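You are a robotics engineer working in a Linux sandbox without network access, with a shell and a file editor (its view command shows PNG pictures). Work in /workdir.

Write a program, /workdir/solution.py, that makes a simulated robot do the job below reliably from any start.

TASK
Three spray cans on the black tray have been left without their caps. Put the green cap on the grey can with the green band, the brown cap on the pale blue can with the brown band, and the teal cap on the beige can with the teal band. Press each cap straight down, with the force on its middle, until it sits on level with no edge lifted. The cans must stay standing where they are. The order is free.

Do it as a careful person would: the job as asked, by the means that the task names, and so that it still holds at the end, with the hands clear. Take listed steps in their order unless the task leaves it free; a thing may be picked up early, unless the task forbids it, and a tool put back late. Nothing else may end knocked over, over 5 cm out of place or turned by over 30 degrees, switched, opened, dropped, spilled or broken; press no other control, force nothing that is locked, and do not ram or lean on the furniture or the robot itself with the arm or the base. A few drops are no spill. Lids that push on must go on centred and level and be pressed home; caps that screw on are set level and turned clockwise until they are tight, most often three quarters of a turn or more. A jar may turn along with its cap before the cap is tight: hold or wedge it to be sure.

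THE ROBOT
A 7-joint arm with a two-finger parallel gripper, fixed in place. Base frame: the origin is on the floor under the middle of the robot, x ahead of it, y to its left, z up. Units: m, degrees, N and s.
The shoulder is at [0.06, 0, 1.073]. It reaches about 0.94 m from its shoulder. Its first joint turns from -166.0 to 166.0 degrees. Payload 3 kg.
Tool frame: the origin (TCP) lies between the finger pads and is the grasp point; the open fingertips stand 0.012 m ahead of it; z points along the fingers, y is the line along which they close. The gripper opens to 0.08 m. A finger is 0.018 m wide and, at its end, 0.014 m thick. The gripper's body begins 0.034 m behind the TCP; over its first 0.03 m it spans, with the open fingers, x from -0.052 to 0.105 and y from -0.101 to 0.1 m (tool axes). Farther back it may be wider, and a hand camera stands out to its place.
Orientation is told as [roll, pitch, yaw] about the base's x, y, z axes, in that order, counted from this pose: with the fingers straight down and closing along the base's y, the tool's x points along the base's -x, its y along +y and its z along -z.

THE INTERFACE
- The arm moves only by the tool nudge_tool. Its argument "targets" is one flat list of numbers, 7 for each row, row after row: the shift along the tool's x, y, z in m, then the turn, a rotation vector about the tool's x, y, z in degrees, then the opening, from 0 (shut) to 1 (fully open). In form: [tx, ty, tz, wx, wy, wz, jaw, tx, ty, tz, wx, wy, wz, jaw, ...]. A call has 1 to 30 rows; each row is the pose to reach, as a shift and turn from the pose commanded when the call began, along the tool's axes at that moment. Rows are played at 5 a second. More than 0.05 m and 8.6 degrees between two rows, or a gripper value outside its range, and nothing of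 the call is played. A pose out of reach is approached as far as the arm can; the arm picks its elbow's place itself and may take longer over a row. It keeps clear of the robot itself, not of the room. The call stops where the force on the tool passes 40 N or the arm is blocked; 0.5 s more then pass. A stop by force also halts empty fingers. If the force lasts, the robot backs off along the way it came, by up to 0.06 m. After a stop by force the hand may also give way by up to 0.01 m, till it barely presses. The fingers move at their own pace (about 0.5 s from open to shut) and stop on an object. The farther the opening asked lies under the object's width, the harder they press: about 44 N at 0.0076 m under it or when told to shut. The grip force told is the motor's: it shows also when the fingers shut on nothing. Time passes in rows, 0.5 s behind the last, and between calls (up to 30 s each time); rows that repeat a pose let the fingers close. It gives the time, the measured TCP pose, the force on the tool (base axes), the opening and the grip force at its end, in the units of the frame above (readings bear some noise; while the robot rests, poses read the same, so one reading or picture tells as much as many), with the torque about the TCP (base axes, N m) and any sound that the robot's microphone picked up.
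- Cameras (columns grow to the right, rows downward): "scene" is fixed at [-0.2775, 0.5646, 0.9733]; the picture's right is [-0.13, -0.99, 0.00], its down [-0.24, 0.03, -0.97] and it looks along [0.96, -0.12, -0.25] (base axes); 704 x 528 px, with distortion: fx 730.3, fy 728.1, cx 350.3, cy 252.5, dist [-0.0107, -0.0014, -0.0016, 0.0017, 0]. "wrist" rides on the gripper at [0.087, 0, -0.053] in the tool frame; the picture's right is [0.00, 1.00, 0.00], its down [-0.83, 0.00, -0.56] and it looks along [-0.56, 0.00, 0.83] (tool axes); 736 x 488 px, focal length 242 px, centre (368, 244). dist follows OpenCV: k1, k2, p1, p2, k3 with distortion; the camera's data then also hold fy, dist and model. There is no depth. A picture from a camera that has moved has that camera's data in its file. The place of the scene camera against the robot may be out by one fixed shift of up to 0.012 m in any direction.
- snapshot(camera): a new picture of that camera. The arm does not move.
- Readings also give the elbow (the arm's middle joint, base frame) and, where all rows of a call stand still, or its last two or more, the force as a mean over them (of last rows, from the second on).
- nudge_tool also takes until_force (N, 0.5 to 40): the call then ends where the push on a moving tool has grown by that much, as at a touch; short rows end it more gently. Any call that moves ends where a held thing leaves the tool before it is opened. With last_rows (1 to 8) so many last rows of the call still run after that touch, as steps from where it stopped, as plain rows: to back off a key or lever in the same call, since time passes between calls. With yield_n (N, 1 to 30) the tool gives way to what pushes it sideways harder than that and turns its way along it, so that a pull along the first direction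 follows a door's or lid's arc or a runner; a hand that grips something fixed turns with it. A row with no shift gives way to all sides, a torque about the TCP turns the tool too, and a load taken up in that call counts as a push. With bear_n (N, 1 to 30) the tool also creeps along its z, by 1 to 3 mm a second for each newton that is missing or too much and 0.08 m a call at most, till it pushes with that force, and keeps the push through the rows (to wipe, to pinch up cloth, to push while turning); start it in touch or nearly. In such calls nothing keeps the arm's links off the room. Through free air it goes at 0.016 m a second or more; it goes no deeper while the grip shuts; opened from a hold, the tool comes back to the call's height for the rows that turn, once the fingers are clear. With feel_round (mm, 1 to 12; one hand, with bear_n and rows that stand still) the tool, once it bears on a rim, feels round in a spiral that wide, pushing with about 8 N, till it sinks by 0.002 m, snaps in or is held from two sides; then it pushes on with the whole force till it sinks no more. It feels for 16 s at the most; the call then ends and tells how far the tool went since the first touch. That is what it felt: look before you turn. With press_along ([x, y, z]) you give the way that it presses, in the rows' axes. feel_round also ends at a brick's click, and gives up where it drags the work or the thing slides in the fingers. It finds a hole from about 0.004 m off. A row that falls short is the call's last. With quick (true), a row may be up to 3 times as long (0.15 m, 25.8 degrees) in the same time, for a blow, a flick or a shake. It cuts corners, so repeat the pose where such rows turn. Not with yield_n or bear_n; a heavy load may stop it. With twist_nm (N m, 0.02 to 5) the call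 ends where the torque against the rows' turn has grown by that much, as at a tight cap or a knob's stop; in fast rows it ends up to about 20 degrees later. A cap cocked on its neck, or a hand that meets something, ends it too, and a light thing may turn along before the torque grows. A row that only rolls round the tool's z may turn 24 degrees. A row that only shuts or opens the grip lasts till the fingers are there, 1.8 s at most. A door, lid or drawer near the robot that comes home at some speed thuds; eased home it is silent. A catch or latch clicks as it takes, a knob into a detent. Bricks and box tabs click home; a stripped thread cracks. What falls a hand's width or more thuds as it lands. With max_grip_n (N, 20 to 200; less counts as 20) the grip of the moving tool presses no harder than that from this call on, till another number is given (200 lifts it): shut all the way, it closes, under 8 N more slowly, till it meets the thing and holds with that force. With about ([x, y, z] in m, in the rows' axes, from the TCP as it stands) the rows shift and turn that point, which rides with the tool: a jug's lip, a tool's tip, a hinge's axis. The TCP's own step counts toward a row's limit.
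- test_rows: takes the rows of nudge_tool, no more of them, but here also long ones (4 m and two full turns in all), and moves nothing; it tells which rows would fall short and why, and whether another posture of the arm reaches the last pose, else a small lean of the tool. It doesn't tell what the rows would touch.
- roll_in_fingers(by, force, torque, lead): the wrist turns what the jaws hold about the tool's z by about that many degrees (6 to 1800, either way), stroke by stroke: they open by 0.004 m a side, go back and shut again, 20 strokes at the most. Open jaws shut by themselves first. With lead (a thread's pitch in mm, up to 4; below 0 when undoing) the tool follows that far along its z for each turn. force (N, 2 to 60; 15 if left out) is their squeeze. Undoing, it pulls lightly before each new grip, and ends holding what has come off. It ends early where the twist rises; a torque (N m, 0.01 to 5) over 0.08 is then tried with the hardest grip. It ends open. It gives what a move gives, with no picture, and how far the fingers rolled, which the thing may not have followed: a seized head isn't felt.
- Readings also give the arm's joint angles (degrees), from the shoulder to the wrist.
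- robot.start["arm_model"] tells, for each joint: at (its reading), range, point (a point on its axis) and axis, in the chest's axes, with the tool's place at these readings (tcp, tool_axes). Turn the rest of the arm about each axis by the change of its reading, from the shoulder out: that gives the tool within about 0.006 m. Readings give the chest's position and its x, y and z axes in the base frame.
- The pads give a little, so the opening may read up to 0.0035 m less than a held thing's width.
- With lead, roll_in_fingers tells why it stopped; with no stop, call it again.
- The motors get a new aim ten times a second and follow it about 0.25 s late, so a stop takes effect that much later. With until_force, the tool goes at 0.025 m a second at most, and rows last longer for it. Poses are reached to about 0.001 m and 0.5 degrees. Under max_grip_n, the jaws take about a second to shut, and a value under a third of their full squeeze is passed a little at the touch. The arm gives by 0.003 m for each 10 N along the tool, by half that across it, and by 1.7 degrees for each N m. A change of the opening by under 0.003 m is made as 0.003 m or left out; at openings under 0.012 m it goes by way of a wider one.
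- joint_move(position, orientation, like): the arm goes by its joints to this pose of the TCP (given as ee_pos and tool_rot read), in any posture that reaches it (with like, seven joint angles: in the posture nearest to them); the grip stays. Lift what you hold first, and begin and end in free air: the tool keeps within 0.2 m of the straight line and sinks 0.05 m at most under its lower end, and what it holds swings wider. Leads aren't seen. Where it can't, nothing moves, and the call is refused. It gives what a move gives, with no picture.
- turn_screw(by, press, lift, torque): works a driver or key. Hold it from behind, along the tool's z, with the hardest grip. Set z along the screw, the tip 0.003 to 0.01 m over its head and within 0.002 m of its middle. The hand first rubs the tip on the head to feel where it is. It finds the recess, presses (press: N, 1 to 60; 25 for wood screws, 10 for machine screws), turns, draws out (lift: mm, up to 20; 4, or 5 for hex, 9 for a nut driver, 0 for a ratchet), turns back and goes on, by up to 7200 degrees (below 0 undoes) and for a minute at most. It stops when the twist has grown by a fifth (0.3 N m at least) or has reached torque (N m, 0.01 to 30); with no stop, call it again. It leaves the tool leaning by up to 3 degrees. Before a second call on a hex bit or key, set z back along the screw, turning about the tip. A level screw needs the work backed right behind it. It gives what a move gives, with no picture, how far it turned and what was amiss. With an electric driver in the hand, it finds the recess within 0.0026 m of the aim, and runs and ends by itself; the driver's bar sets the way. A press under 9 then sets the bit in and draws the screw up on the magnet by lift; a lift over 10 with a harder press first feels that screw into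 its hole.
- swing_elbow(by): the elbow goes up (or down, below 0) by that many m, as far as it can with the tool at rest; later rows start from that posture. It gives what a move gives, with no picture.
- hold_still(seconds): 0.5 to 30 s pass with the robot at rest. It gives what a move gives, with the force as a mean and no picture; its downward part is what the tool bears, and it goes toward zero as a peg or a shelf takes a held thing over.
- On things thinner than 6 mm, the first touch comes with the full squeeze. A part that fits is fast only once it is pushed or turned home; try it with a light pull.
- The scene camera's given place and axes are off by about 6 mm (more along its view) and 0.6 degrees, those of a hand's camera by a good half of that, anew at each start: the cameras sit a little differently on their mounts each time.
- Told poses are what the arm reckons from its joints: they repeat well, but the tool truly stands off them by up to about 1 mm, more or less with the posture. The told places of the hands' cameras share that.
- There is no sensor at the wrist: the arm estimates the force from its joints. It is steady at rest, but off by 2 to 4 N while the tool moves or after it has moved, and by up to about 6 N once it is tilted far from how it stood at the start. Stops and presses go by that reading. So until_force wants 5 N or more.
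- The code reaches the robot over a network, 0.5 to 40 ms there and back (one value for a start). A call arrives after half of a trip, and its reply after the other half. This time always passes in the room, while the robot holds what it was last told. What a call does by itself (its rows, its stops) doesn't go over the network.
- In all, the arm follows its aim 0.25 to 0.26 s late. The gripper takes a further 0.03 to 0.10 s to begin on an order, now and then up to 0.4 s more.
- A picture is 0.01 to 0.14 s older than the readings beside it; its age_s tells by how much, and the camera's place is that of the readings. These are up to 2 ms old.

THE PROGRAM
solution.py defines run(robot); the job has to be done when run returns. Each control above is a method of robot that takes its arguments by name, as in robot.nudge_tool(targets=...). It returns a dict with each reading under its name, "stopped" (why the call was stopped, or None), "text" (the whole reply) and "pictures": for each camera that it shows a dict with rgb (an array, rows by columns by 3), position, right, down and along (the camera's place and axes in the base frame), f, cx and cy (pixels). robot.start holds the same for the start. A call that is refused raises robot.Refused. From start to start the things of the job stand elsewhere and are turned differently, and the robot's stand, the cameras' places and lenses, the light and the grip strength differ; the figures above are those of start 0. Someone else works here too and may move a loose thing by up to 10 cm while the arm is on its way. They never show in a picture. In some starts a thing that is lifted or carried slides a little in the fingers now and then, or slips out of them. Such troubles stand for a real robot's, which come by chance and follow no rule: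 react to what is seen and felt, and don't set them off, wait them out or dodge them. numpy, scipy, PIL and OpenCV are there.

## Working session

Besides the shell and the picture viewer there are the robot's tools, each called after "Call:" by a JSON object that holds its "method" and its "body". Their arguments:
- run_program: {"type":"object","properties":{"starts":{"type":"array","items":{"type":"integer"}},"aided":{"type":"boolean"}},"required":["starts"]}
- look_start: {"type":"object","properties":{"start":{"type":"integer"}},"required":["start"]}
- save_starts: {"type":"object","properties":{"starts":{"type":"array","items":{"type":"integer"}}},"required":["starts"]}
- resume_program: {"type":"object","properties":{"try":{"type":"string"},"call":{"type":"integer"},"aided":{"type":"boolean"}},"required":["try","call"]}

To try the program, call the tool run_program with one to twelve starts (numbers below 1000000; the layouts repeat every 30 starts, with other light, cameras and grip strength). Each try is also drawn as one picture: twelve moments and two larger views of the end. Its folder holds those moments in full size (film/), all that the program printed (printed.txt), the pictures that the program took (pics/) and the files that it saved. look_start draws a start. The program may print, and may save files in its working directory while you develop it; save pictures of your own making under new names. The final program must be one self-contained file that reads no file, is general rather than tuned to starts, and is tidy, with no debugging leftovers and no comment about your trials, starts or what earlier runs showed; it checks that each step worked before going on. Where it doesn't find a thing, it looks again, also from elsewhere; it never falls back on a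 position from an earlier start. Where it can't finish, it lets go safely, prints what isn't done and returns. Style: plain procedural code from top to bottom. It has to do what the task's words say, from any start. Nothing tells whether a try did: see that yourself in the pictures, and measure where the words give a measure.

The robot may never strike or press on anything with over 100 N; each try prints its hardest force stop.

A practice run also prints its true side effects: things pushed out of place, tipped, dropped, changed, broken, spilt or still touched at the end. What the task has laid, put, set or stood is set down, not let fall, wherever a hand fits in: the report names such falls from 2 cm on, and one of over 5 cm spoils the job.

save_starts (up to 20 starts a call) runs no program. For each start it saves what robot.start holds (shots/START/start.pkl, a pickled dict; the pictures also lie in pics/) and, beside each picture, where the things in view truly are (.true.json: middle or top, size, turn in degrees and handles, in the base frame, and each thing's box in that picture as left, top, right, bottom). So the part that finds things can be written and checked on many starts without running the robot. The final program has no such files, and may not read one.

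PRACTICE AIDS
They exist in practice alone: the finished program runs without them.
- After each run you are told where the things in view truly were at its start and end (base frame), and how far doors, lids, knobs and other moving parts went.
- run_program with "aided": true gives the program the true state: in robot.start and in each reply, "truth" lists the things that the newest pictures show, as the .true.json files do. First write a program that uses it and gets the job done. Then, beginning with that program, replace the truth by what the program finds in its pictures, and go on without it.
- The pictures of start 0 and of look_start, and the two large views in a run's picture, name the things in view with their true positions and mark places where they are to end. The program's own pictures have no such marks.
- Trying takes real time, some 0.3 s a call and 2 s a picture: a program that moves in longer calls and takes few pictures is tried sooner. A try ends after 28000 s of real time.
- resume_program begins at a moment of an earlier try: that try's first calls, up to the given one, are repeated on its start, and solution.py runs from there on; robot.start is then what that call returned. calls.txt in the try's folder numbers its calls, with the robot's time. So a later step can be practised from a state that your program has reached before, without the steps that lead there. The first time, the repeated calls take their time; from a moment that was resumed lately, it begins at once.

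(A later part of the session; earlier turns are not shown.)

```bash
cd /workdir; cat dev/m0.py dev/m1.py dev/m2.py
```

```text
"""Put three spray-can caps on their cans.

The wrist camera surveys the black tray, which gives the places of the caps and cans and a
map of all else that stands there. Each cap is then gripped in a pose that keeps the arm clear
(a cap that cannot be gripped where it stands is first drawn out with a fingertip), set on its
can, pressed home on its middle and checked.

Units are m, degrees and N. A pose is x, y, z, yaw, pitch, roll in the base frame, and the angle of the
last joint, which settles the arm's posture.
"""
import heapq
from types import SimpleNamespace

import cv2
import numpy as np
from scipy import ndimage, optimize
from scipy.spatial import ConvexHull, KDTree
from scipy.spatial.transform import Rotation

# Caps and cans, by the colour of the cap: their common radius, the cap's height and the
# height of the can's shoulder.
NAMES = ("green", "brown", "teal")
RADIUS = {"green": 0.026, "brown": 0.0275, "teal": 0.023}
CAP_HEIGHT = {"green": 0.052, "brown": 0.052, "teal": 0.045}
SHOULDER = {"green": 0.151, "brown": 0.141, "teal": 0.138}
BEVEL = 0.003
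REST = 0.003
FRICTION = 0.42
# Steps that enclose a can's dome and button: shares of its radius, and heights over its shoulder.
CAN_TOP = [(1, -0.001), (0.8, 0.006), (0.62, 0.012), (0.4, 0.035)]
CAN_COLOUR = {"green": "bluish", "brown": "bluish", "teal": "brown"}

# The tray: half its outer depth and width, and its rim.
TRAY_HALF = np.array([0.202, 0.198])
RIM_WIDTH, RIM_HEIGHT = 0.012, 0.052
TALLEST = 0.22
GRID, MAP_MARGIN = 0.003, 0.09

# The robot.
ARM_ROOT = np.array([0.06, 0.0, 1.073])
WRIST_REACH, ELBOW_SWING = 0.717, 35
FINGERS_DOWN = np.diag([-1.0, 1.0, -1.0])
LENS_PLACE = np.array([0.0866, 0.0, -0.0534])
LENS_AXES = np.array([[0.0, -0.8269, -0.5624], [1.0, 0.0, 0.0], [0.0, -0.5624, 0.8269]])
FULL_OPENING = 0.08

# The room between the arm and the things around it: the least, a fair and an ample one.
LEAST_ROOM, FAIR_ROOM, AMPLE_ROOM = 0.001, 0.005, 0.011
# The jaws' play around a cap, and the range of a grip: yaw from the bearing, pitch, roll, the forearm's
# slant, and the pads' offset and depth.
GRIP_PLAY = 0.01
GRIP_LOW, GRIP_HIGH = (-150, -45, -10, -0.35, -0.005, 0.006), (240, 45, 10, 0.35, 0.005, 0.013)
# The range of a touch: the same up to the slant, then the opening, whose sign tells which finger.
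TOUCH_LOW, TOUCH_HIGH = (-150, -45, -45, -0.35, -0.08), (240, 45, 45, 0.35, 0.08)

# Where the camera looks from: back and left from the tray's middle, yaw from its bearing, and pitch.
SEARCH_HEIGHT = 1.04
HIGH_VIEWS = [(-0.13, 0.06, -60, 20), (-0.06, -0.21, 70, 20), (0.06, -0.03, 180, 25)]
LOW_VIEWS = [(0.04, 0.04, 190, 20), (0.1, -0.07, 180, 20), (0.09, -0.18, 160, 25), (-0.01, -0.21, 100, 15),
             (-0.11, -0.16, 45, 10), (-0.2, -0.06, 0, 5), (-0.09, 0.07, -70, 15)]

UP = np.array([0.0, 0.0, 1.0])

arm = SimpleNamespace(robot=None, reading=None, opening=FULL_OPENING, snapped=False)
camera = SimpleNamespace(error=np.zeros(6), gain=None)
tray = SimpleNamespace(middle=None, yaw=None, floor=None)
scene = SimpleNamespace(caps={}, cans={}, loose=set(), done=set(), held=None, room=None)
random = np.random.default_rng(0)


class Trouble(Exception):
    """A step did not work out."""


# ---------------------------------------------------------------- geometry of the robot

def unit(vectors):
    return vectors / np.maximum(np.linalg.norm(vectors, axis=-1, keepdims=True), 1e-9)


def dot(first, second):
    return np.sum(first * second, axis=-1, keepdims=True)


def heading(degrees):
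    """The level unit vector(s) at this angle from the base's x."""
    angle = np.radians(degrees)
    return np.stack([np.cos(angle), np.sin(angle), 0 * angle], -1)


def bearing(points):
    """The direction in which points lie from the arm's root."""
    return np.degrees(np.arctan2(points[..., 1], points[..., 0] - ARM_ROOT[0]))


def nearest_angle(angle, to):
    """The angle, give or take whole turns, that is nearest to another."""
    return to + (angle - to + 180) % 360 - 180


def tool_axes(angles):
    return Rotation.from_euler("ZYX", angles, degrees=True).as_matrix() @ FINGERS_DOWN


def frame_of(axis):
    """The least turn that brings the upright onto an axis, as a matrix."""
    return Rotation.align_vectors([axis], [UP])[0].as_matrix()


def box(x, y, z):
    return [(a, b, c) for a in np.ravel(x) for b in np.ravel(y) for c in np.ravel(z)]


def ring(radius, z=0.0, count=20):
    return radius * heading(np.arange(count) * 360 / count) + z * UP


def wheel(radius, y):
    return ring(radius, y)[:, [0, 2, 1]]


def skin(pieces, step):
    """Points about a step apart on the surfaces of convex pieces, each given by its corners."""
    points = []
    for corners in map(np.vstack, pieces):
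        points.append(corners)
        for a, b, c in corners[ConvexHull(corners).simplices]:
            n = int(1.5 * np.linalg.norm([a - b, b - c, c - a], axis=1).max() / step) + 1
            i, j = np.nonzero(np.add.outer(range(n + 1), range(n + 1)) <= n)
            points.append(a + np.outer(i / n, b - a) + np.outer(j / n, c - a))
    points = np.vstack(points)
    return points[np.unique(np.round(points / step), axis=0, return_index=True)[1]]


# The left finger, from its pad's middle, and the hand, from the TCP, in the tool's axes.
FINGER_PIECES = [
    [box((-0.009, 0.009), (0, 0.014), (0.012, -0.006))],
    [box((-0.009, 0.009), (0.005, 0.015), -0.006),
     box((-0.0105, 0.0105), (0.008, 0.0264), (-0.027, -0.034))]]
FINGER = skin(FINGER_PIECES, 0.006)
HAND = skin([
    [box((-0.018, 0.018), (-0.094, 0.094), -0.034), box((-0.016, 0.016), (-0.101, 0.1), -0.044),
     box((-0.032, 0.032), (-0.03, 0.03), -0.09), box((-0.024, 0.024), (-0.104, 0.1), -0.09),
     box((-0.022, 0.022), (-0.095, 0.095), -0.102)],
    [box((-0.052, -0.03), (-0.02, 0.02), (-0.04, -0.08))],
    [box(x, (-0.014, 0.014), z)
     for x, z in ((0.07, -0.058), (0.092, -0.043), (0.106, -0.063), (0.084, -0.078))],
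    [box(0.02, (-0.005, 0.005), (-0.086, -0.097)), box(0.08, (-0.005, 0.005), (-0.06, -0.071))],
    [ring(0.044, -0.1), ring(0.044, -0.155), box((-0.03, 0.03), (-0.092, -0.05), (-0.102, -0.125))],
    [box((-0.012, 0.012), (0.04, 0.101), (-0.1, -0.127))]], 0.009)
# The wrist and the forearm's end, from the wrist's middle; y is the sixth joint's axis.
WRIST = skin([[wheel(0.05, 0.044), wheel(0.05, -0.04), wheel(0.04, -0.056),
               ring(0.044, 0.051) + (0.088, 0, 0), ring(0.044, -0.06) + (0.088, 0, 0)]], 0.014)
FOREARM = skin([[wheel(0.052, 0.045), wheel(0.053, 0.1), wheel(0.04, 0.128)],
                [wheel(0.05, 0.06), wheel(0.04, 0.12), box(-0.14, (0.06, 0.11), (-0.03, 0.03))]], 0.014)


def make_poses(places, axes, slant=0.0):
    """Poses for the tool's places and axes, whose last joint suits a forearm that slants so much to the side."""
    line = unit(places - 0.207 * axes[:, :, 2] - ARM_ROOT)
    side = unit(np.cross(UP, line))
    x, y, _ = np.einsum("ni,nij->jn", line - 0.5 * np.cross(line, side) + slant * side, axes)
    last = nearest_angle(np.degrees(np.arctan2(y, -x)), -45)
    yaw, pitch, roll = np.degrees([np.arctan2(-axes[:, 1, 0], -axes[:, 0, 0]), np.arcsin(axes[:, 2, 0].clip(-1, 1)),
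                                   np.arctan2(axes[:, 2, 1], -axes[:, 2, 2])])
    return np.c_[places, nearest_angle(yaw, bearing(places) - last), pitch, roll, last]


def posture(poses):
    """How the arm stands in poses; swing is the elbow's turn from upright, 180 where it cannot stand so."""
    axes, last = tool_axes(poses[:, 3:6]), np.radians(poses[:, 6:])
    along = axes[:, :, 2]
    outward = np.sin(last) * axes[:, :, 1] - np.cos(last) * axes[:, :, 0]
    hinge = np.cross(outward, along)
    wrist = poses[:, :3] - 0.207 * along - 0.088 * outward

    stretch = np.linalg.norm(wrist - ARM_ROOT, axis=1, keepdims=True)
    line = (wrist - ARM_ROOT) / stretch
    side = unit(np.cross(UP, line))
    over = np.cross(line, side)
    upper, lower = (np.arccos(np.clip((near ** 2 + stretch ** 2 - far ** 2) / (2 * near * stretch), -1, 1)) + kink
                    for near, far, kink in ((0.3266, 0.3928, 0.2554), (0.3928, 0.3266, 0.2116)))
    sine = dot(line, hinge) / np.tan(lower) / np.hypot(dot(over, hinge), dot(side, hinge))
    swing = np.arcsin(np.clip(sine, -1, 1)) - np.arctan2(dot(over, hinge), dot(side, hinge))
    bulge = np.cos(swing) * over + np.sin(swing) * side
    return SimpleNamespace(
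        axes=axes, outward=outward, hinge=hinge, wrist=wrist, stretch=stretch[:, 0],
        upper_arm=line * np.cos(upper) + bulge * np.sin(upper), elbow_axis=np.cross(bulge, line),
        forearm=line * np.cos(lower) - bulge * np.sin(lower),
        swing=np.where(abs(sine) < 0.9, abs(np.degrees(swing)), 180)[:, 0])


def joint_axes(links):
    return np.stack([UP + 0 * links.hinge, unit(np.cross(UP, links.upper_arm)), links.upper_arm,
                     links.elbow_axis, links.forearm, links.hinge, links.axes[:, :, 2]], 1)


def joint_angles(pose):
    axes = joint_axes(posture(pose[None]))[0]
    before, after = np.vstack([(0, 1, 0), axes[:5]]), axes[1:]
    return np.r_[np.degrees(np.arctan2(dot(np.cross(before, after), axes[:6]), dot(before, after)))[:, 0], pose[6]]


def shifted(poses, ways, parts=1):
    """The poses after straight shifts, which the arm makes with the least motion of its joints."""
    for _ in range(parts):
        links = posture(poses)
        axes, root = joint_axes(links), ARM_ROOT + 0 * links.wrist
        elbow = root + 0.316 * links.upper_arm + 0.0825 * np.cross(links.elbow_axis, links.upper_arm)
        points = np.stack([root, root, root, elbow, links.wrist, links.wrist, poses[:, :3]], 1)
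        rates = np.dstack([np.cross(axes, poses[:, None, :3] - points), axes])
        last = np.linalg.solve(rates.transpose(0, 2, 1) @ rates + 1e-6 * np.eye(6), rates[:, 6, :, None])[:, :3, 0]
        poses = poses + np.c_[ways + 0 * last, 0 * last, np.degrees(dot(last, ways))] / parts
    return poses


def within_reach(place, angles):
    """The pose at a place, drawn in towards the robot as far as the arm needs."""
    poses = make_poses(place[None], tool_axes(angles)[None])
    while posture(poses).stretch > WRIST_REACH:
        poses[0, :3] += 0.002 * unit((ARM_ROOT - place) * (1, 1, 0.1))
    return poses[0]


# ---------------------------------------------------------------- moving

def pose_now():
    """The measured pose, its yaw counted as the last joint turns."""
    place, last = np.array(arm.reading["ee_pos"], float), arm.reading["joint angles"][6]
    roll, pitch, yaw = arm.reading["tool_rot"]
    return np.r_[place, nearest_angle(yaw, bearing(place) - last), pitch, roll, last]


def play(rows, **options):
    """Play rows of shifts and turns; returns why they were stopped, or None."""
    jaw = arm.opening / FULL_OPENING
    targets = [float(value) for row in rows for value in (*row, jaw)]
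    arm.reading = arm.robot.nudge_tool(targets=targets, **options)
    arm.snapped |= "snap" in arm.reading["text"].partition("heard:")[2].partition("\n")[0]
    return arm.reading["stopped"]


def move(goal, step=0.035, **options):
    """Go straight to a pose, from a pose in free air; returns why it was stopped, or None."""
    start, goal = pose_now()[:6], goal[:6]
    count = int(max(np.linalg.norm((goal - start)[:3]) / step, abs(goal - start)[3:].sum() / 7.5)) + 1
    poses = np.linspace(start, goal, count + 1)[1:]
    for pose in poses[:-1]:
        pose[:3] = within_reach(pose[:3], pose[3:])[:3]
    for first in range(0, count, 30):
        start = pose_now()
        back = tool_axes(start[3:6]).T
        rows = [[*back @ (pose[:3] - start[:3]),
                 *Rotation.from_matrix(back @ tool_axes(pose[3:])).as_rotvec(degrees=True)]
                for pose in poses[first:first + 30]]
        stopped = play(rows, **options)
        if stopped:
            return stopped


def shift(way, step=0.02, **options):
    """Shift the tool's aim along the base's axes; returns why it was stopped, or None."""
    way = tool_axes(pose_now()[3:6]).T @ way
    count = min(int(np.linalg.norm(way) / step) + 1, 30)
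    return play([[*way * (row + 1) / count, 0, 0, 0] for row in range(count)], **options)


def set_jaws(opening, **options):
    arm.opening = min(opening, FULL_OPENING)
    return play(np.zeros((3, 6)), **options)


# ---------------------------------------------------------------- pictures

def lens_pose(view, error=None):
    """Place and axes of the camera for a view, corrected for how it sits on its mount."""
    error = camera.error if error is None else error
    axes = view.axes @ LENS_AXES @ Rotation.from_rotvec(error[3:]).as_matrix()
    return view.place + view.axes @ (LENS_PLACE + error[:3]), axes


def project(view, points, error=None):
    """Column and row at which points show in a view."""
    place, axes = lens_pose(view, error)
    local = (points - place) @ axes
    return view.centre + view.focal * local[..., :2] / np.maximum(local[..., 2:], 1e-3)


def paint(mask, view, points, margin=0):
    """Mark the convex outline of points in a mask, with a margin in pixels."""
    outline = cv2.convexHull(np.clip(project(view, points), -5000, 5000).round().astype(np.int32))
    cv2.fillConvexPoly(mask, outline, 1)
    if margin:
        cv2.polylines(mask, [outline], True, 1, 2 * margin)


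def read(layer, pixels):
    """A layer's values at pixels of any array shape; zero outside of the picture."""
    flat = np.float32(pixels).reshape(-1, 2)
    padded = np.resize(flat, (len(flat) // 1024 + 1, 1024, 2))
    values = cv2.remap(layer, padded, None, cv2.INTER_LINEAR)
    return values.reshape(-1, *layer.shape[2:])[:len(flat)].reshape(pixels.shape[:-1] + layer.shape[2:])


def soft(value, low, high):
    """A ramp from 0 at low to 1 at high."""
    return np.clip((value - low) / (high - low), 0, 1)


def make_view(picture, opening):
    """A picture with the tool's pose, the part that the hand leaves open, and its colour layers."""
    axes = np.array([picture["right"], picture["down"], picture["along"]], float).T @ LENS_AXES.T
    axes = Rotation.from_matrix(axes).as_matrix()
    view = SimpleNamespace(axes=axes, place=picture["position"] - axes @ LENS_PLACE,
                           focal=picture["f"], centre=np.array([picture["cx"], picture["cy"]]))
    rgb = np.float32(picture["rgb"])
    if camera.gain is None:
        white = np.median(rgb[-30:].reshape(-1, 3), axis=0)
        camera.gain = np.float32(white[1] / white)
    view.rgb = cv2.GaussianBlur(rgb * camera.gain, (0, 0), 0.7)

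    hidden = np.zeros(rgb.shape[:2], np.uint8)
    hidden[-75:] = 1
    for piece in FINGER_PIECES:
        for side in (1, -1):
            corners = (np.vstack(piece) + (0, opening / 2, 0)) * (1, side, 1)
            paint(hidden, view, view.place + corners @ axes.T, margin=16)
    view.open = np.float32(1 - hidden)
    red, green, blue = cv2.split(view.rgb)
    view.value = view.rgb.max(2)
    view.lit = soft(view.value, 30, 50)
    scale = view.value + 10
    view.green = soft((green - np.maximum(red, blue)) / scale, 0.2, 0.35)
    view.teal = soft((np.minimum(green, blue) - red) / scale, 0.16, 0.28)
    view.brown = (soft(np.minimum(red - blue, 2.5 * (red - green)) / scale, 0.13, 0.22)
                  * soft((red - green) / scale, 0.35, 0.27))
    view.bluish = view.lit * soft((blue - red) / scale, -0.02, 0.05) * soft((green - blue) / scale, 0.06, 0.0)
    return view


def look():
    picture = arm.robot.snapshot(camera="wrist")["pictures"]["wrist"]
    return make_view(picture, arm.reading["gripper_width"])


def vote(views, layers, points, prior=0.0):
    """The mean product of layers over the views that see the points; prior where none does."""
    total, weight = 0.5 * prior, 0.5
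    for view in views:
        pixels = project(view, points)
        seen = read(view.open, pixels)
        total = total + seen * np.prod([read(getattr(view, layer), pixels) for layer in layers], 0)
        weight = weight + seen
    return total / weight


# ---------------------------------------------------------------- finding the tray

def tray_axes(yaw=None):
    """Rows: towards the tray's back, to its left, and up."""
    yaw = tray.yaw if yaw is None else yaw
    return np.array([heading(yaw), heading(yaw + 90), UP])


def find_tray(views):
    """Match the tray's dark outline to the views; returns how well it matches, from 0 to 1."""
    step = 0.01
    x, y = np.mgrid[-0.3:1.2:step, -1.1:1.2:step]
    patch = np.stack(np.mgrid[-33:34, -33:34], -1) * step
    best = 0
    for floor in np.arange(0.45, 0.72, 0.015):
        points = np.stack([x, y, np.full_like(x, floor + RIM_HEIGHT)], -1)
        dark = 1 - vote(views, ["lit"], points, prior=0.6)
        for yaw in np.arange(0.0, 90.0, 3.0):
            beyond = (abs(patch @ tray_axes(yaw)[:2, :2].T) - TRAY_HALF).max(-1)
            inner, outer = (beyond < 0) & (beyond > -0.03), (beyond > 0) & (beyond < 0.03)
            match = cv2.filter2D(dark, -1, inner / inner.sum() - outer / outer.sum())
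            peak = np.unravel_index(match.argmax(), match.shape)
            if match[peak] > best:
                best, tray.floor = match[peak], floor
                tray.middle = np.array([x[peak], y[peak], 0])
                tray.yaw = yaw + 90 * np.round((bearing(tray.middle) - yaw) / 90)
    return best
```

```bash
cd /workdir; cat dev/m3.py dev/m4.py
```

```text
# ---------------------------------------------------------------- finding caps and cans

def tray_grid(margin=0.0):
    """Level points over the tray and a margin, in rows towards its back and columns to its left."""
    back, left = (np.arange(-half, half, GRID) for half in TRAY_HALF + margin)
    return tray.middle + np.stack(np.meshgrid(back, left, indexing="ij"), -1) @ tray_axes()[:2]


def round_mean(values, outer, inner=-1.0):
    """For each cell of a grid, the mean over a disc or ring about it."""
    distance = np.hypot(*np.mgrid[-15:16, -15:16]) * GRID
    kernel = (distance > inner) & (distance <= outer)
    return cv2.filter2D(values, -1, kernel / kernel.sum())


def best_place(score, radius):
    """The best place for a round thing inside the rim, and its score."""
    grid = tray_grid()
    inside = (abs((grid - tray.middle) @ tray_axes()[:2].T) < TRAY_HALF - radius).all(-1)
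    peak = np.unravel_index(np.argmax(score * inside), score.shape)
    return grid[peak], score[peak]


def cap_score(views, name):
    """How much each place looks like a lit disc of the cap's colour with free air above."""
    radius, top = RADIUS[name], tray_grid() + (tray.floor + CAP_HEIGHT[name]) * UP
    colour = vote(views, [name, "lit"], top)
    disc = round_mean(colour, radius - 0.003) - round_mean(colour, radius + 0.01, radius + 0.003)
    above = round_mean(vote(views, ["lit"], top + 0.07 * UP, prior=1.0), 0.01)
    return np.maximum(disc, 0) * soft(above, 0.9, 0.7)


def can_score(views, name):
    """How much each place looks like the can: its band, its body and its lit top."""
    radius, foot = RADIUS[name], tray_grid() + tray.floor * UP
    band, body, weight = 0.0, 0.0, 1.0
    for view in views:
        towards = unit(lens_pose(view)[0] - foot)
        front = foot + radius * unit(towards * (1, 1, 0))
        pixels = project(view, front + 0.022 * UP)
        seen = read(view.open, pixels) * soft(towards[..., 2], 0.98, 0.93)
        band = band + seen * read(getattr(view, name), pixels)
        for height in (0.06, 0.08, 0.1):
            colour = read(getattr(view, CAN_COLOUR[name]), project(view, front + height * UP))
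            body = body + seen * colour / 3
        weight = weight + seen
    lit = vote(views, ["lit"], foot + SHOULDER[name] * UP)
    top = round_mean(lit, radius - 0.002)
    outline = top - round_mean(lit, radius + 0.01, radius + 0.003)
    return (round_mean(np.sqrt(band * body) / weight, 0.01)
            * soft(top, 0.6, 0.95) * soft(outline, 0.0, 0.4))


# ---------------------------------------------------------------- measuring by edges

def find_edges(view, points, outward, window):
    """Search along each way outward from points for a step from lit to dark.

    Returns which points have one, its pixels, and the ways as seen in the picture.
    """
    pixels = project(view, points)
    along = unit(project(view, points + 0.001 * np.cross(outward[:, 1], outward[:, 0])) - pixels)
    normals = along[:, ::-1] * (1, -1)
    normals *= np.sign(np.sum(normals * (project(view, points + 0.001 * outward[:, 0]) - pixels), 1))[:, None]
    steps = np.arange(-window - 2, window + 2.1, 0.5)
    lines = pixels[:, None] + steps[:, None] * normals[:, None]
    profile = read(view.value, lines)
    fall = profile[:, :-4] - profile[:, 4:]
    rows, peak = np.arange(len(points)), fall[:, 2:-2].argmax(1) + 2
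    before, at, after = (fall[rows, peak + k] for k in (-1, 0, 1))
    offset = steps[peak + 2] + 0.25 * (after - before) / np.maximum(2 * at - before - after, 1e-3)
    good = ((at > 12) & (at >= np.maximum(before, after)) & (profile[rows, peak + 6] < 45)
            & (read(view.open, lines).min(1) > 0.99))
    return good, pixels + offset[:, None] * normals, normals


def cap_outline(view, name, foot):
    """Points on the edge of a standing cap's top, each with its way outward and its surface's other axis."""
    outward = ring(1.0, count=40)
    points = RADIUS[name] * outward + (CAP_HEIGHT[name] - BEVEL) * UP
    return points, np.stack([outward, 0 * outward + UP], 1)


def can_outline(view, name, foot):
    """The same for the sides of a can and the far edge of its shoulder."""
    radius, towards = RADIUS[name], (lens_pose(view)[0] - foot) * (1, 1, 0)
    outward = ring(1.0, count=40)
    outward = outward[outward @ towards < radius]
    points, ways = radius * outward + SHOULDER[name] * UP, np.stack([outward, 0 * outward + UP], 1)
    if np.linalg.norm(towards) > 3 * radius:
        spread = np.degrees(np.arccos(radius / np.linalg.norm(towards)))
        sides = heading(np.degrees(np.arctan2(towards[1], towards[0])) + np.repeat([spread, -spread], 12))
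        heights = np.tile(np.linspace(0.06, SHOULDER[name] - 0.005, 12), 2)
        points = np.vstack([points, radius * sides + heights[:, None] * UP])
        ways = np.vstack([ways, np.stack([sides, np.cross(sides, UP)], 1)])
    return points, ways


def rim_outline(view, name, foot):
    """The same for those outer edges of the tray's rim that the camera sees from within."""
    points, ways = [np.zeros((0, 3))], [np.zeros((0, 2, 3))]
    for axis in (0, 1):
        for outward in (tray_axes()[axis], -tray_axes()[axis]):
            if (lens_pose(view)[0] - foot) @ outward < TRAY_HALF[axis]:
                line = np.outer(np.linspace(-0.18, 0.18, 20), tray_axes()[1 - axis])
                points.append(line + TRAY_HALF[axis] * outward + RIM_HEIGHT * UP)
                ways.append(np.tile([-outward, UP], (20, 1, 1)))
    return np.vstack(points), np.vstack(ways)


def fit_outlines(views, things, calibrate=False, windows=(4, 2, 2)):
    """Shift things, given as (outline, name, place), till their outlines lie on the views' edges.

    With calibrate, the camera's error and the tray's height and turn are fitted along with them.
    Returns, for each thing, the share of its outline that has an edge.
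    """
    count = len(things)
    for window in windows:
        found, shown = [], np.zeros(count)
        for view in views:
            for index, (outline, name, place) in enumerate(things):
                foot = place + tray.floor * UP
                offsets, ways = outline(view, name, foot)
                good, pixels, normals = find_edges(view, foot + offsets, ways, window)
                shown[index] += np.sum(read(view.open, project(view, foot + offsets)) > 0.99)
                found += [(index, foot + offsets[k] - view.place, view.axes, (pixels[k] - view.centre) / view.focal,
                           normals[k] * view.focal, np.cross(UP, offsets[k]) * (outline is rim_outline))
                          for k in np.flatnonzero(good)]
        if not found:
            return shown * 0
        which, rays, axes, seen, normals, turning = map(np.array, zip(*found))

        def misses(values):
            shifts, swell = values[:3 * count].reshape(count, 3)[which, :2], values[2:3 * count:3]
            floor, turn, *error = values[3 * count:] if calibrate else np.zeros(8)
            error = camera.error + error
            moved = rays + np.c_[shifts, np.full(len(rays), floor)] + turn * turning
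            local = np.einsum("ni,nij->nj", moved, axes) - LENS_PLACE - error[:3]
            local = local @ LENS_AXES @ Rotation.from_rotvec(error[3:]).as_matrix()
            pixels = np.sum((local[:, :2] / local[:, 2:] - seen) * normals, 1) + 1000 * swell[which]
            return np.r_[pixels, 1000 * swell, 20 * values, error * np.repeat([150, 75], 3)]

        start = np.zeros(3 * count + 8 * calibrate)
        values = optimize.least_squares(misses, start, loss="cauchy", f_scale=window / 4, x_scale=0.001).x
        for index, (_, _, place) in enumerate(things):
            place[:2] += values[3 * index:3 * index + 2]
        if calibrate:
            tray.floor += values[-8]
            tray.yaw += np.degrees(values[-7])
            camera.error = camera.error + values[-6:]
    return np.bincount(which, abs(misses(values)[:len(which)]) < 1, count) / np.maximum(shown, 20)


# ---------------------------------------------------------------- mapping the other things

def disc_of(radius):
    cells = int(radius / GRID)
    return np.hypot(*np.mgrid[-cells:cells + 1, -cells:cells + 1]) * GRID <= radius + 1e-6


def bare_masks(view, level):
    """Where a view shows the bare tray, and where it shows it plain for some way around."""
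    on_tray = np.zeros(view.value.shape, np.uint8)
    corners = box(*np.outer(TRAY_HALF, (-1, 1)), (tray.floor, tray.floor + RIM_HEIGHT))
    paint(on_tray, view, tray.middle + corners @ tray_axes())
    smooth = cv2.GaussianBlur(view.rgb, (0, 0), 1.1)
    value = smooth.max(2)
    bare = (view.value < 2.4 * level) & (np.ptp(smooth, axis=2) < 0.3 * (value + 10))
    bare = cv2.morphologyEx(np.uint8(bare), cv2.MORPH_OPEN, np.ones((5, 5), np.uint8))
    ridges = cv2.morphologyEx(value, cv2.MORPH_TOPHAT, np.ones((13, 13), np.uint8))
    plain = np.uint8((value < 2.2 * level) & (ridges < 0.55 * level))
    plain = cv2.erode(plain, cv2.getStructuringElement(cv2.MORPH_ELLIPSE, (13, 13)))
    return bare * on_tray * view.open, plain * on_tray * view.open


def map_heights(views):
    """Heights over the tray's floor of all but the caps and cans.

    Space through which a view shows the bare tray is free; what is left, and has a footing, is a thing.
    """
    grid = tray_grid(MAP_MARGIN)
    local = (grid - tray.middle) @ tray_axes()[:2].T
    beyond = (abs(local) - TRAY_HALF).max(-1)
    inside = beyond < -RIM_WIDTH - 0.006
    floor = np.float32(grid[inside] + tray.floor * UP)
    values = [np.where(read(view.open, project(view, floor)) > 0.99, read(view.value, project(view, floor)), 255)
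              for view in views]
    level = np.percentile(np.percentile(values, 30, axis=0), 50)

    layers = np.arange(0.03, TALLEST, 0.006)
    solid = np.repeat(inside[..., None], len(layers), 2)
    busy = inside.copy()
    for view in views:
        bare, plain = bare_masks(view, level)
        solid[inside] &= read(bare, project(view, floor[:, None] + layers[:, None] * UP)) < 0.9
        busy[inside] &= read(plain, project(view, floor + 0.115 * UP)) < 0.9

    known = [(place, RADIUS[name]) for name, place in scene.cans.items()]
    known += [(cap.middle * (1, 1, 0), RADIUS[name] + 0.012 * np.hypot(*cap.axis[:2])) for name, cap in scene.caps.items()]
    apart = np.min([np.linalg.norm(grid - place, axis=-1) - radius for place, radius in known], 0)
    footing = ndimage.binary_opening(solid[..., :10].any(2) & (apart > 0.005), disc_of(0.007))
    heights = np.zeros(inside.shape)
    for index, layer in enumerate(layers):
        if index % 5 == 4:
            footing = ndimage.binary_dilation(footing, disc_of(0.0045)) & (apart > 0.003)
        borne = ndimage.maximum_filter(heights, 3) > layer - 0.037
        heights[footing & borne & solid[..., index]] = layer + 0.006

    # Mirrors and thin dark things show only as a busy patch; they count as tall.
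    busy = ndimage.binary_closing(busy, disc_of(0.009))
    busy &= (apart > 0.015) & ~ndimage.binary_dilation(heights > 0.1, disc_of(0.015))
    heights[ndimage.binary_dilation(ndimage.binary_opening(busy, disc_of(0.013)), disc_of(0.009))] = TALLEST

    # Nothing is measured outside: the arm keeps above the rim, more so at the sides, and off the back.
    heights = np.maximum(heights, (RIM_HEIGHT + 0.002) * (beyond > -RIM_WIDTH))
    heights[(abs(local[..., 1]) > TRAY_HALF[1] + 0.05) & (local[..., 0] > 0.07)] = RIM_HEIGHT + 0.045
    heights[local[..., 0] > TRAY_HALF[0] + 0.005] = 1.0
    return heights


def room_around(heights):
    """For each cell of the space over the map, its distance from things; below zero inside them."""
    free = (np.arange(0.5, 85) * GRID) > heights[..., None]
    outside, inside = ndimage.distance_transform_edt(free), ndimage.distance_transform_edt(~free)
    return np.float32(np.where(free, outside - 0.5, 0.5 - inside) * GRID)


def room_with(caps, capped):
    """The distances with these loose caps and the cans, some of them capped."""
    cylinders = [(cap.middle, cap.axis, RADIUS[name], CAP_HEIGHT[name] / 2) for name, cap in caps.items()]
    for name, place in scene.cans.items():
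        steps = [(1, REST + CAP_HEIGHT[name])] if name in capped else CAN_TOP
        cylinders += [(place + tray.floor * UP, UP, share * RADIUS[name], SHOULDER[name] + height)
                      for share, height in steps]
    room, grid = scene.room.copy(), tray_grid(MAP_MARGIN)
    levels = np.outer(tray.floor + np.arange(0.5, room.shape[2]) * GRID, UP)
    for middle, axis, radius, half in cylinders:
        near = np.linalg.norm((grid - middle)[..., :2], axis=-1) < radius + 0.03
        offsets = grid[near, None] + levels - middle
        aside = np.linalg.norm(np.cross(offsets, axis), axis=-1) - radius
        over = abs(offsets @ axis) - half
        distance = np.hypot(np.maximum(aside, 0), np.maximum(over, 0)) + np.minimum(np.maximum(aside, over), 0)
        room[near] = np.minimum(room[near], distance)
    return room


def map_cells(points):
    """Points in the map's cells, as fractions."""
    corner = np.r_[-TRAY_HALF - MAP_MARGIN - GRID / 2, 0]
    return ((points - tray.middle - tray.floor * UP) @ tray_axes().T - corner) / GRID


def at_points(values, points):
    """The values of a level map at points."""
    cells = map_cells(points).astype(int)
    return values.ravel()[np.ravel_multi_index((cells[..., 0], cells[..., 1]), values.shape, mode="clip")]
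```

```bash
cd /workdir; cat dev/m5.py dev/m6.py
```

```text
# ---------------------------------------------------------------- planning

def search(score, low, high, count=3000):
    """The best score in a box and its values. The best of many random trials climb on, each with
    steps that are spread like its last good ones.

    score takes rows of values, and a stride by which it may thin out its work.
    """
    low, span = np.array(low, float), np.subtract(high, low)
    values = random.random((count, len(low)))
    values = values[np.argsort(-score(low + values * span, 4))[:20]]
    spread = np.tile(0.05 ** 2 * np.eye(len(low)), (len(values), 1, 1))
    for _ in range(24):
        steps = random.normal(size=(len(values), 32, len(low))) @ np.linalg.cholesky(spread).transpose(0, 2, 1)
        steps[:, 0] = 0
        trials = np.clip(values[:, None] + steps, 0, 1)
        scores = score(low + trials.reshape(-1, len(low)) * span, 1).reshape(len(values), -1)
        good = np.take_along_axis(trials, np.argsort(-scores)[:, :8, None], 1) - values[:, None]
        spread = 0.55 * spread + 0.45 * good.transpose(0, 2, 1) @ good / 8
        kept = np.argsort(-scores.max(1))[:max(4, len(values) - 1)]
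        values, spread = (values + good[:, 0])[kept], spread[kept]
    return scores.max(), low + values[0] * span


def clearance(room, poses, openings, stride=1):
    """The least distance of the arm from things in each pose; poses near the arm's limits count as tight."""
    links = posture(poses)
    places, axes, along = poses[:, :3], links.axes, links.axes[:, :, 2]
    bend = dot(np.cross(links.forearm, along), links.hinge)[:, 0]
    least = FAIR_ROOM + np.min([3 * (WRIST_REACH - links.stretch), 0.001 * (ELBOW_SWING - links.swing),
                                0.001 * (156 - abs(poses[:, 6] + 45)), 0.05 * (bend + 0.3)], 0)
    spread = axes[:, :, 1] * np.reshape(openings, (-1, 1)) / 2
    wrist_axes = np.stack([links.outward, links.hinge, along], -1)
    forearm_axes = np.stack([links.forearm, links.hinge, np.cross(links.forearm, links.hinge)], -1)
    for points, origins, turns, slack in (
            (FINGER, places + spread, axes, 0.003), (FINGER * (1, -1, 1), places - spread, axes, 0.003),
            (HAND, places, axes, 0), (WRIST, links.wrist, wrist_axes, -0.002),
            (FOREARM, links.wrist, forearm_axes, -0.004)):
        some = np.flatnonzero(least > -0.02)
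        turns = np.float32(tray_axes() @ turns[some] / GRID)
        cells = turns @ np.float32(points[::stride].T) + np.float32(map_cells(origins[some]))[..., None]
        rooms = room.ravel()[np.ravel_multi_index(tuple(np.int32(cells).swapaxes(0, 1)), room.shape, mode="clip")]
        if stride == 1:
            pose, point = np.nonzero(rooms < np.minimum(rooms.min(1, keepdims=True) + GRID, 0.02))
            rooms[pose, point] = ndimage.map_coordinates(room, cells[pose, :, point].T - 0.5, order=1, mode="nearest")
        least[some] = np.minimum(least[some], rooms.min(1) + slack)
    return np.maximum(least, -0.02)


def grip_poses(name, middles, frame, values):
    """Poses that grip caps with these middles and this frame, for rows of values in the range of a grip."""
    angles = values[:, :3] + np.outer(bearing(middles), (1, 0, 0))
    axes = frame @ tool_axes(angles)
    depth = values[:, 5] + RADIUS[name] * abs(np.sin(np.radians(values[:, 2])))
    pads = heading(angles[:, 0]) * values[:, 4:5] + np.outer(CAP_HEIGHT[name] / 2 - depth, UP)
    return make_poses(middles + pads @ frame.T - 0.003 * axes[:, :, 2], axes, values[:, 3:4])


def grip_score(room, name, middles, frame, values, stride):
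    """Room comes first; straight, centred and deep grips are better."""
    least = clearance(room, grip_poses(name, middles, frame, values), 2 * RADIUS[name] + GRIP_PLAY, stride)
    return np.minimum(least, AMPLE_ROOM) - abs(values) @ (0, 4e-5, 2e-4, 0.002, 0.2, -0.2)


def plan_grip(room, name, middle, axis=UP):
    """The best grip on a cap."""
    frame, opening = frame_of(axis), 2 * RADIUS[name] + GRIP_PLAY
    _, values = search(lambda values, stride: grip_score(room, name, middle, frame, values, stride),
                       GRIP_LOW, GRIP_HIGH, 15000)
    poses = grip_poses(name, middle, frame, values[None])
    return SimpleNamespace(name=name, middle=middle, axis=axis, pose=poses[0], opening=opening, way=None,
                           room=clearance(room, poses, opening)[0])


def touch_poses(points, values):
    """Poses in which one fingertip rests on points, for rows of values in the range of a touch."""
    axes = tool_axes(values[:, :3] + np.outer(bearing(points), (1, 0, 0)))
    tips = np.c_[-np.tanh(30 * axes[:, 2, :2]) * (0.008, 0.006), np.full(len(axes), 0.012)]
    tips[:, 1] += values[:, 4] / 2 + 0.007 * np.sign(values[:, 4])
    return make_poses(points - np.einsum("nij,nj->ni", axes, tips), axes, values[:, 3:4])


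def touch_clearance(room, name, poses, values, stride=1):
    """The clearance of such touches on a cap's top, which the other finger must not meet."""
    openings, lowest = abs(values[:, 4]), poses[:, 5] * np.sign(values[:, 4]) < -6
    return np.where(lowest | (openings > 2 * RADIUS[name] + 0.016), clearance(room, poses, openings, stride), -0.02)


def best_everywhere(score, places, low, high):
    """The best score at each of many places, which hand their best values on to their neighbours."""
    low, span, rows = np.array(low, float), np.subtract(high, low), np.arange(len(places))
    near = np.argsort(np.linalg.norm(places[:, None] - places, axis=-1))[:, :13]
    values, best = random.random((len(places), len(low))), np.full(len(places), -1.0)
    for turn, spread in enumerate(np.geomspace(0.12, 0.005, 200)):
        first, second = values[near[rows, random.integers(near.shape[1], size=(2, len(rows)))]]
        trials = first + spread * random.normal(size=first.shape) + (turn % 2) * (values - second)
        trials = random.random(trials.shape) if turn < 60 and turn % 3 < 2 else trials.clip(0, 1)
        scores = score(places, low + trials * span)
        values[scores > best], best = trials[scores > best], np.maximum(best, scores)
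    return best


def risk(room):
    """What it costs, counted in steps, to work with so little room."""
    return 2 * (np.maximum(AMPLE_ROOM - room, 0) / (AMPLE_ROOM - FAIR_ROOM)) ** 2


def sliding_distance(toll, place):
    """For each cell of the map, how far a cap has to slide to a place, with the cells' tolls."""
    distance = np.full(toll.shape, 9.0)
    distance[tuple(map_cells(place).astype(int)[:2])] = 0
    steps = -GRID * np.hypot(*np.mgrid[-2:3, -2:3])
    for _ in range(45):
        distance = np.minimum(distance, ndimage.grey_erosion(distance, structure=steps) + toll)
    return distance


def plan_stroke(room, name, middle, gap, distance):
    """The stroke of a fingertip on a cap's top that best lessens a distance, and does not tip the cap."""
    radius, least_gap = RADIUS[name], min(at_points(gap, middle), 0.003) - 0.0011
    lean = FRICTION * CAP_HEIGHT[name]

    def strokes(values):
        ways = heading(values[:, 5])
        aside = values[:, 7:8] * ways + values[:, 8:] * np.cross(UP, ways)
        return touch_poses(middle + aside + CAP_HEIGHT[name] / 2 * UP, values), ways * values[:, 6:7]

    def rooms(values, stride):
        poses, ways = strokes(values)
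        least, parts = touch_clearance(room, name, poses, values, stride), 4 if stride == 1 else 1
        for _ in range(parts):
            poses = shifted(poses, ways / parts)
            least = np.minimum(least, touch_clearance(room, name, poses, values, stride))
        return least

    def score(values, stride):
        ways = heading(values[:, 5]) * values[:, 6:7]
        gain = np.minimum(at_points(distance, middle) - at_points(distance, middle + ways), 1.5 * values[:, 6])
        gaps = at_points(gap, middle + ways[:, None] * np.linspace(0.1, 1, 10)[:, None]).min(1)
        off_middle = np.maximum(np.hypot(values[:, 7], values[:, 8]) + 0.003, np.hypot(values[:, 7] + lean, values[:, 8]))
        fits = (gain > 0.005) & (gaps >= least_gap) & (off_middle < radius - 0.004)
        scores = 0.2 * (gain - off_middle) - abs(values[:, 1:4]) @ (1e-5, 1e-5, 0.002)
        if fits.any():
            scores[fits] -= 0.004 * risk(rooms(values[fits], stride))
        return np.where(fits, scores, -9)

    best, values = search(score, (*TOUCH_LOW, -90, 0.008, -0.018, -0.018), (*TOUCH_HIGH, 360, 0.09, 0.002, 0.018), 150000)
    poses, ways = strokes(values[None])
    return SimpleNamespace(name=name, middle=middle, axis=UP, pose=poses[0], opening=abs(values[4]), way=ways[0],
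                           room=rooms(values[None], 1)[0] if best > -9 else -1)


def plan_slide(room, name, middle):
    """Strokes that slide a cap to where it can be gripped; none if there is no such way."""
    gap = (ndimage.distance_transform_edt(room[:, :, 8] > 0) - 0.5) * GRID - RADIUS[name]
    lattice = middle + 0.012 * np.mgrid[-13:14, -13:14].reshape(2, -1).T @ tray_axes()[:2]
    places = lattice[(at_points(gap, lattice) > -0.004) & (np.linalg.norm(lattice - middle, axis=1) < 0.16)]
    if not len(places):
        return []
    top = CAP_HEIGHT[name] / 2 * UP
    touch = best_everywhere(
        lambda places, values: touch_clearance(room, name, touch_poses(places + top, values), values, 2),
        places, TOUCH_LOW, TOUCH_HIGH)
    grip = best_everywhere(lambda places, values: grip_score(room, name, places, np.eye(3), values, 2),
                           places, GRIP_LOW, GRIP_HIGH)
    touch = touch[KDTree(places).query(tray_grid(MAP_MARGIN) + middle * UP)[1]]
    toll = np.where((gap > -0.004) & (touch > -0.012), GRID * soft(gap, 0.005, -0.001) + 0.002 * np.minimum(risk(touch), 6), 9)
    costs = 15 * at_points(sliding_distance(toll, middle), places) + risk(grip - 0.003)
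    costs[(at_points(gap, places) < 0.003) | (np.linalg.norm(places - middle, axis=1) < 0.006)] = 99
    if costs.min() > 20:
        return []
    goal, strokes = places[costs.argmin()], []
    distance = sliding_distance(toll, goal)
    while np.linalg.norm(goal - middle) > 0.007 and len(strokes) < 8:
        stroke = plan_stroke(room, name, middle, gap, distance)
        if stroke.room < LEAST_ROOM:
            break
        strokes.append(stroke)
        middle = middle + stroke.way
        if plan_grip(room, name, middle).room > AMPLE_ROOM - 0.002:
            break
    return strokes


def stands(name, cap):
    """Whether a cap stands upright on the tray's floor."""
    return cap.axis[2] > 0.99 and cap.middle[2] < tray.floor + CAP_HEIGHT[name] / 2 + 0.005


def plan_steps():
    """Grips and strokes, in order, that get the most caps on their cans with the most room."""
    queue, best = [(0.0, 0.0, [], dict(scene.caps))], (0, 0.0, [])
    for _ in range(25):
        if not queue:
            break
        queue.sort(key=lambda entry: entry[0])
        _, cost, steps, caps = queue.pop(0)
        best = max(best, (len(scene.caps) - len(caps), -cost, steps), key=lambda entry: entry[:2])
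        if not caps:
            break
        capped = scene.done | scene.loose | set(scene.caps) - set(caps)
        options = []
        for name, cap in caps.items():
            others = {other: caps[other] for other in caps if other != name}
            room = room_with(others, capped)
            grip = plan_grip(room, name, cap.middle, cap.axis)
            if grip.room >= LEAST_ROOM:
                options.append(([grip], others))
            if risk(grip.room) > 1.5 and stands(name, cap):
                strokes = plan_slide(room, name, cap.middle)
                if strokes:
                    slid = SimpleNamespace(middle=strokes[-1].middle + strokes[-1].way, axis=UP)
                    options.append((strokes, {**others, name: slid}))
        stuck = len(caps) - len({added[0].name for added, _ in options})
        for added, after in options:
            total = cost + sum(1 + risk(step.room) for step in added)
            ahead = 5 * (len(after) + stuck) - 3 * len({step.name for step in steps + added} & set(after))
            queue.append((total + ahead, total, steps + added, after))
    return best[2]


# ---------------------------------------------------------------- a close look at a cap

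def cap_match(view, name, middles, axes, width):
    """How well caps with these middles and axes fit a view, by their edges and their colour, from 0 to 1."""
    radius, half = RADIUS[name], CAP_HEIGHT[name] / 2
    middles, axes = middles[:, None], axes[:, None]
    towards = lens_pose(view)[0] - middles
    front = towards - dot(towards, axes) * axes
    spread = np.arccos(np.minimum(radius / np.linalg.norm(front, axis=-1, keepdims=True), 1))

    def around(angles):
        return np.cos(angles) * unit(front) + np.sin(angles) * np.cross(axes, unit(front))

    def facing(offsets, normals):
        return dot(unit(towards - offsets), normals)[..., 0]

    # The three circles, each between two faces, and the two sides.
    outward = around(np.linspace(0, 2 * np.pi, 28, endpoint=False)[:, None])
    slope, edges = unit(outward + axes), []
    for size, height, faces in ((radius, -half, (-axes, outward)), (radius, half - BEVEL, (outward, slope)),
                                (radius - BEVEL, half, (slope, axes))):
        offsets = size * outward + height * axes
        shown = sum(soft(facing(offsets, face), -0.03, 0.03) for face in faces)
        edges.append((offsets, np.cross(axes, outward), np.interp(shown, (0, 1, 2), (0, 1, 0.6))))
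    for side in (1, -1):
        offsets = radius * around(side * spread) + np.linspace(-0.85, 0.65, 7)[:, None] * half * axes
        edges.append((offsets, axes + 0 * offsets, np.ones(offsets.shape[:2])))
    offsets, tangents, weights = (np.hstack(part) for part in zip(*edges))
    pixels = project(view, middles + offsets)
    across = width * unit(project(view, middles + offsets + 0.001 * tangents) - pixels)[..., ::-1] * (1, -1)
    step = np.linalg.norm(read(view.rgb, pixels + across) - read(view.rgb, pixels - across), axis=-1)
    edge = np.sum(weights * step / (step + 8 + 2 * width), 1) / weights.sum(1)

    # Points on the wall and on the top.
    wall = around(spread * np.tile(np.linspace(-0.7, 0.7, 5), 3)[:, None])
    lid = outward[:, ::3]
    offsets = np.hstack([radius * wall + np.repeat([-0.8, -0.1, 0.6], 5)[:, None] * half * axes,
                         0.7 * radius * lid + half * axes])
    weights = soft(facing(offsets, np.hstack([wall, axes + 0 * lid])), 0.2, 0.6) + 1e-3
    colour = np.sum(weights * read(getattr(view, name), project(view, middles + offsets)), 1) / weights.sum(1)
    return edge * (0.2 + 0.8 * colour)


def fit_cap(views, name, middle, axis, frame, shifts, turns):
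    """The middle and axis of a cap that is within these shifts and turns, along the frame's axes, of a guess.

    Returns them with how well they fit.
    """
    bounds = np.r_[shifts, turns]
    free = np.diag(bounds)[bounds > 0]

    def poses(values):
        values = values @ free
        return middle + values[:, :3] @ frame.T, Rotation.from_rotvec(values[:, 3:] @ frame.T, degrees=True).apply(axis)

    def score(values, stride):
        widths = (4,) if stride > 1 else (3, 1)
        matches = [cap_match(view, name, *poses(values), width) for view in views for width in widths]
        return np.mean(matches, 0) - 0.03 * np.tanh(4 * np.linalg.norm(values, axis=1))

    quality, values = search(score, -np.ones(len(free)), np.ones(len(free)))
    middles, axes = poses(values[None])
    return middles[0], axes[0], quality


def cap_corners(name, middle, axis):
    """Points round both ends of a cap."""
    return middle + np.vstack([ring(RADIUS[name], end * CAP_HEIGHT[name] / 2) for end in (1, -1)]) @ frame_of(axis).T


def hide_held_cap(view):
    """The view without the part that the cap in the hand covers."""
    if scene.held:
        hidden = np.zeros(view.open.shape, np.uint8)
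        corners = cap_corners(scene.held.name, scene.held.middle, scene.held.axis)
        paint(hidden, view, view.place + corners @ view.axes.T, margin=8)
        view.open = view.open * (1 - hidden)
    return view
```

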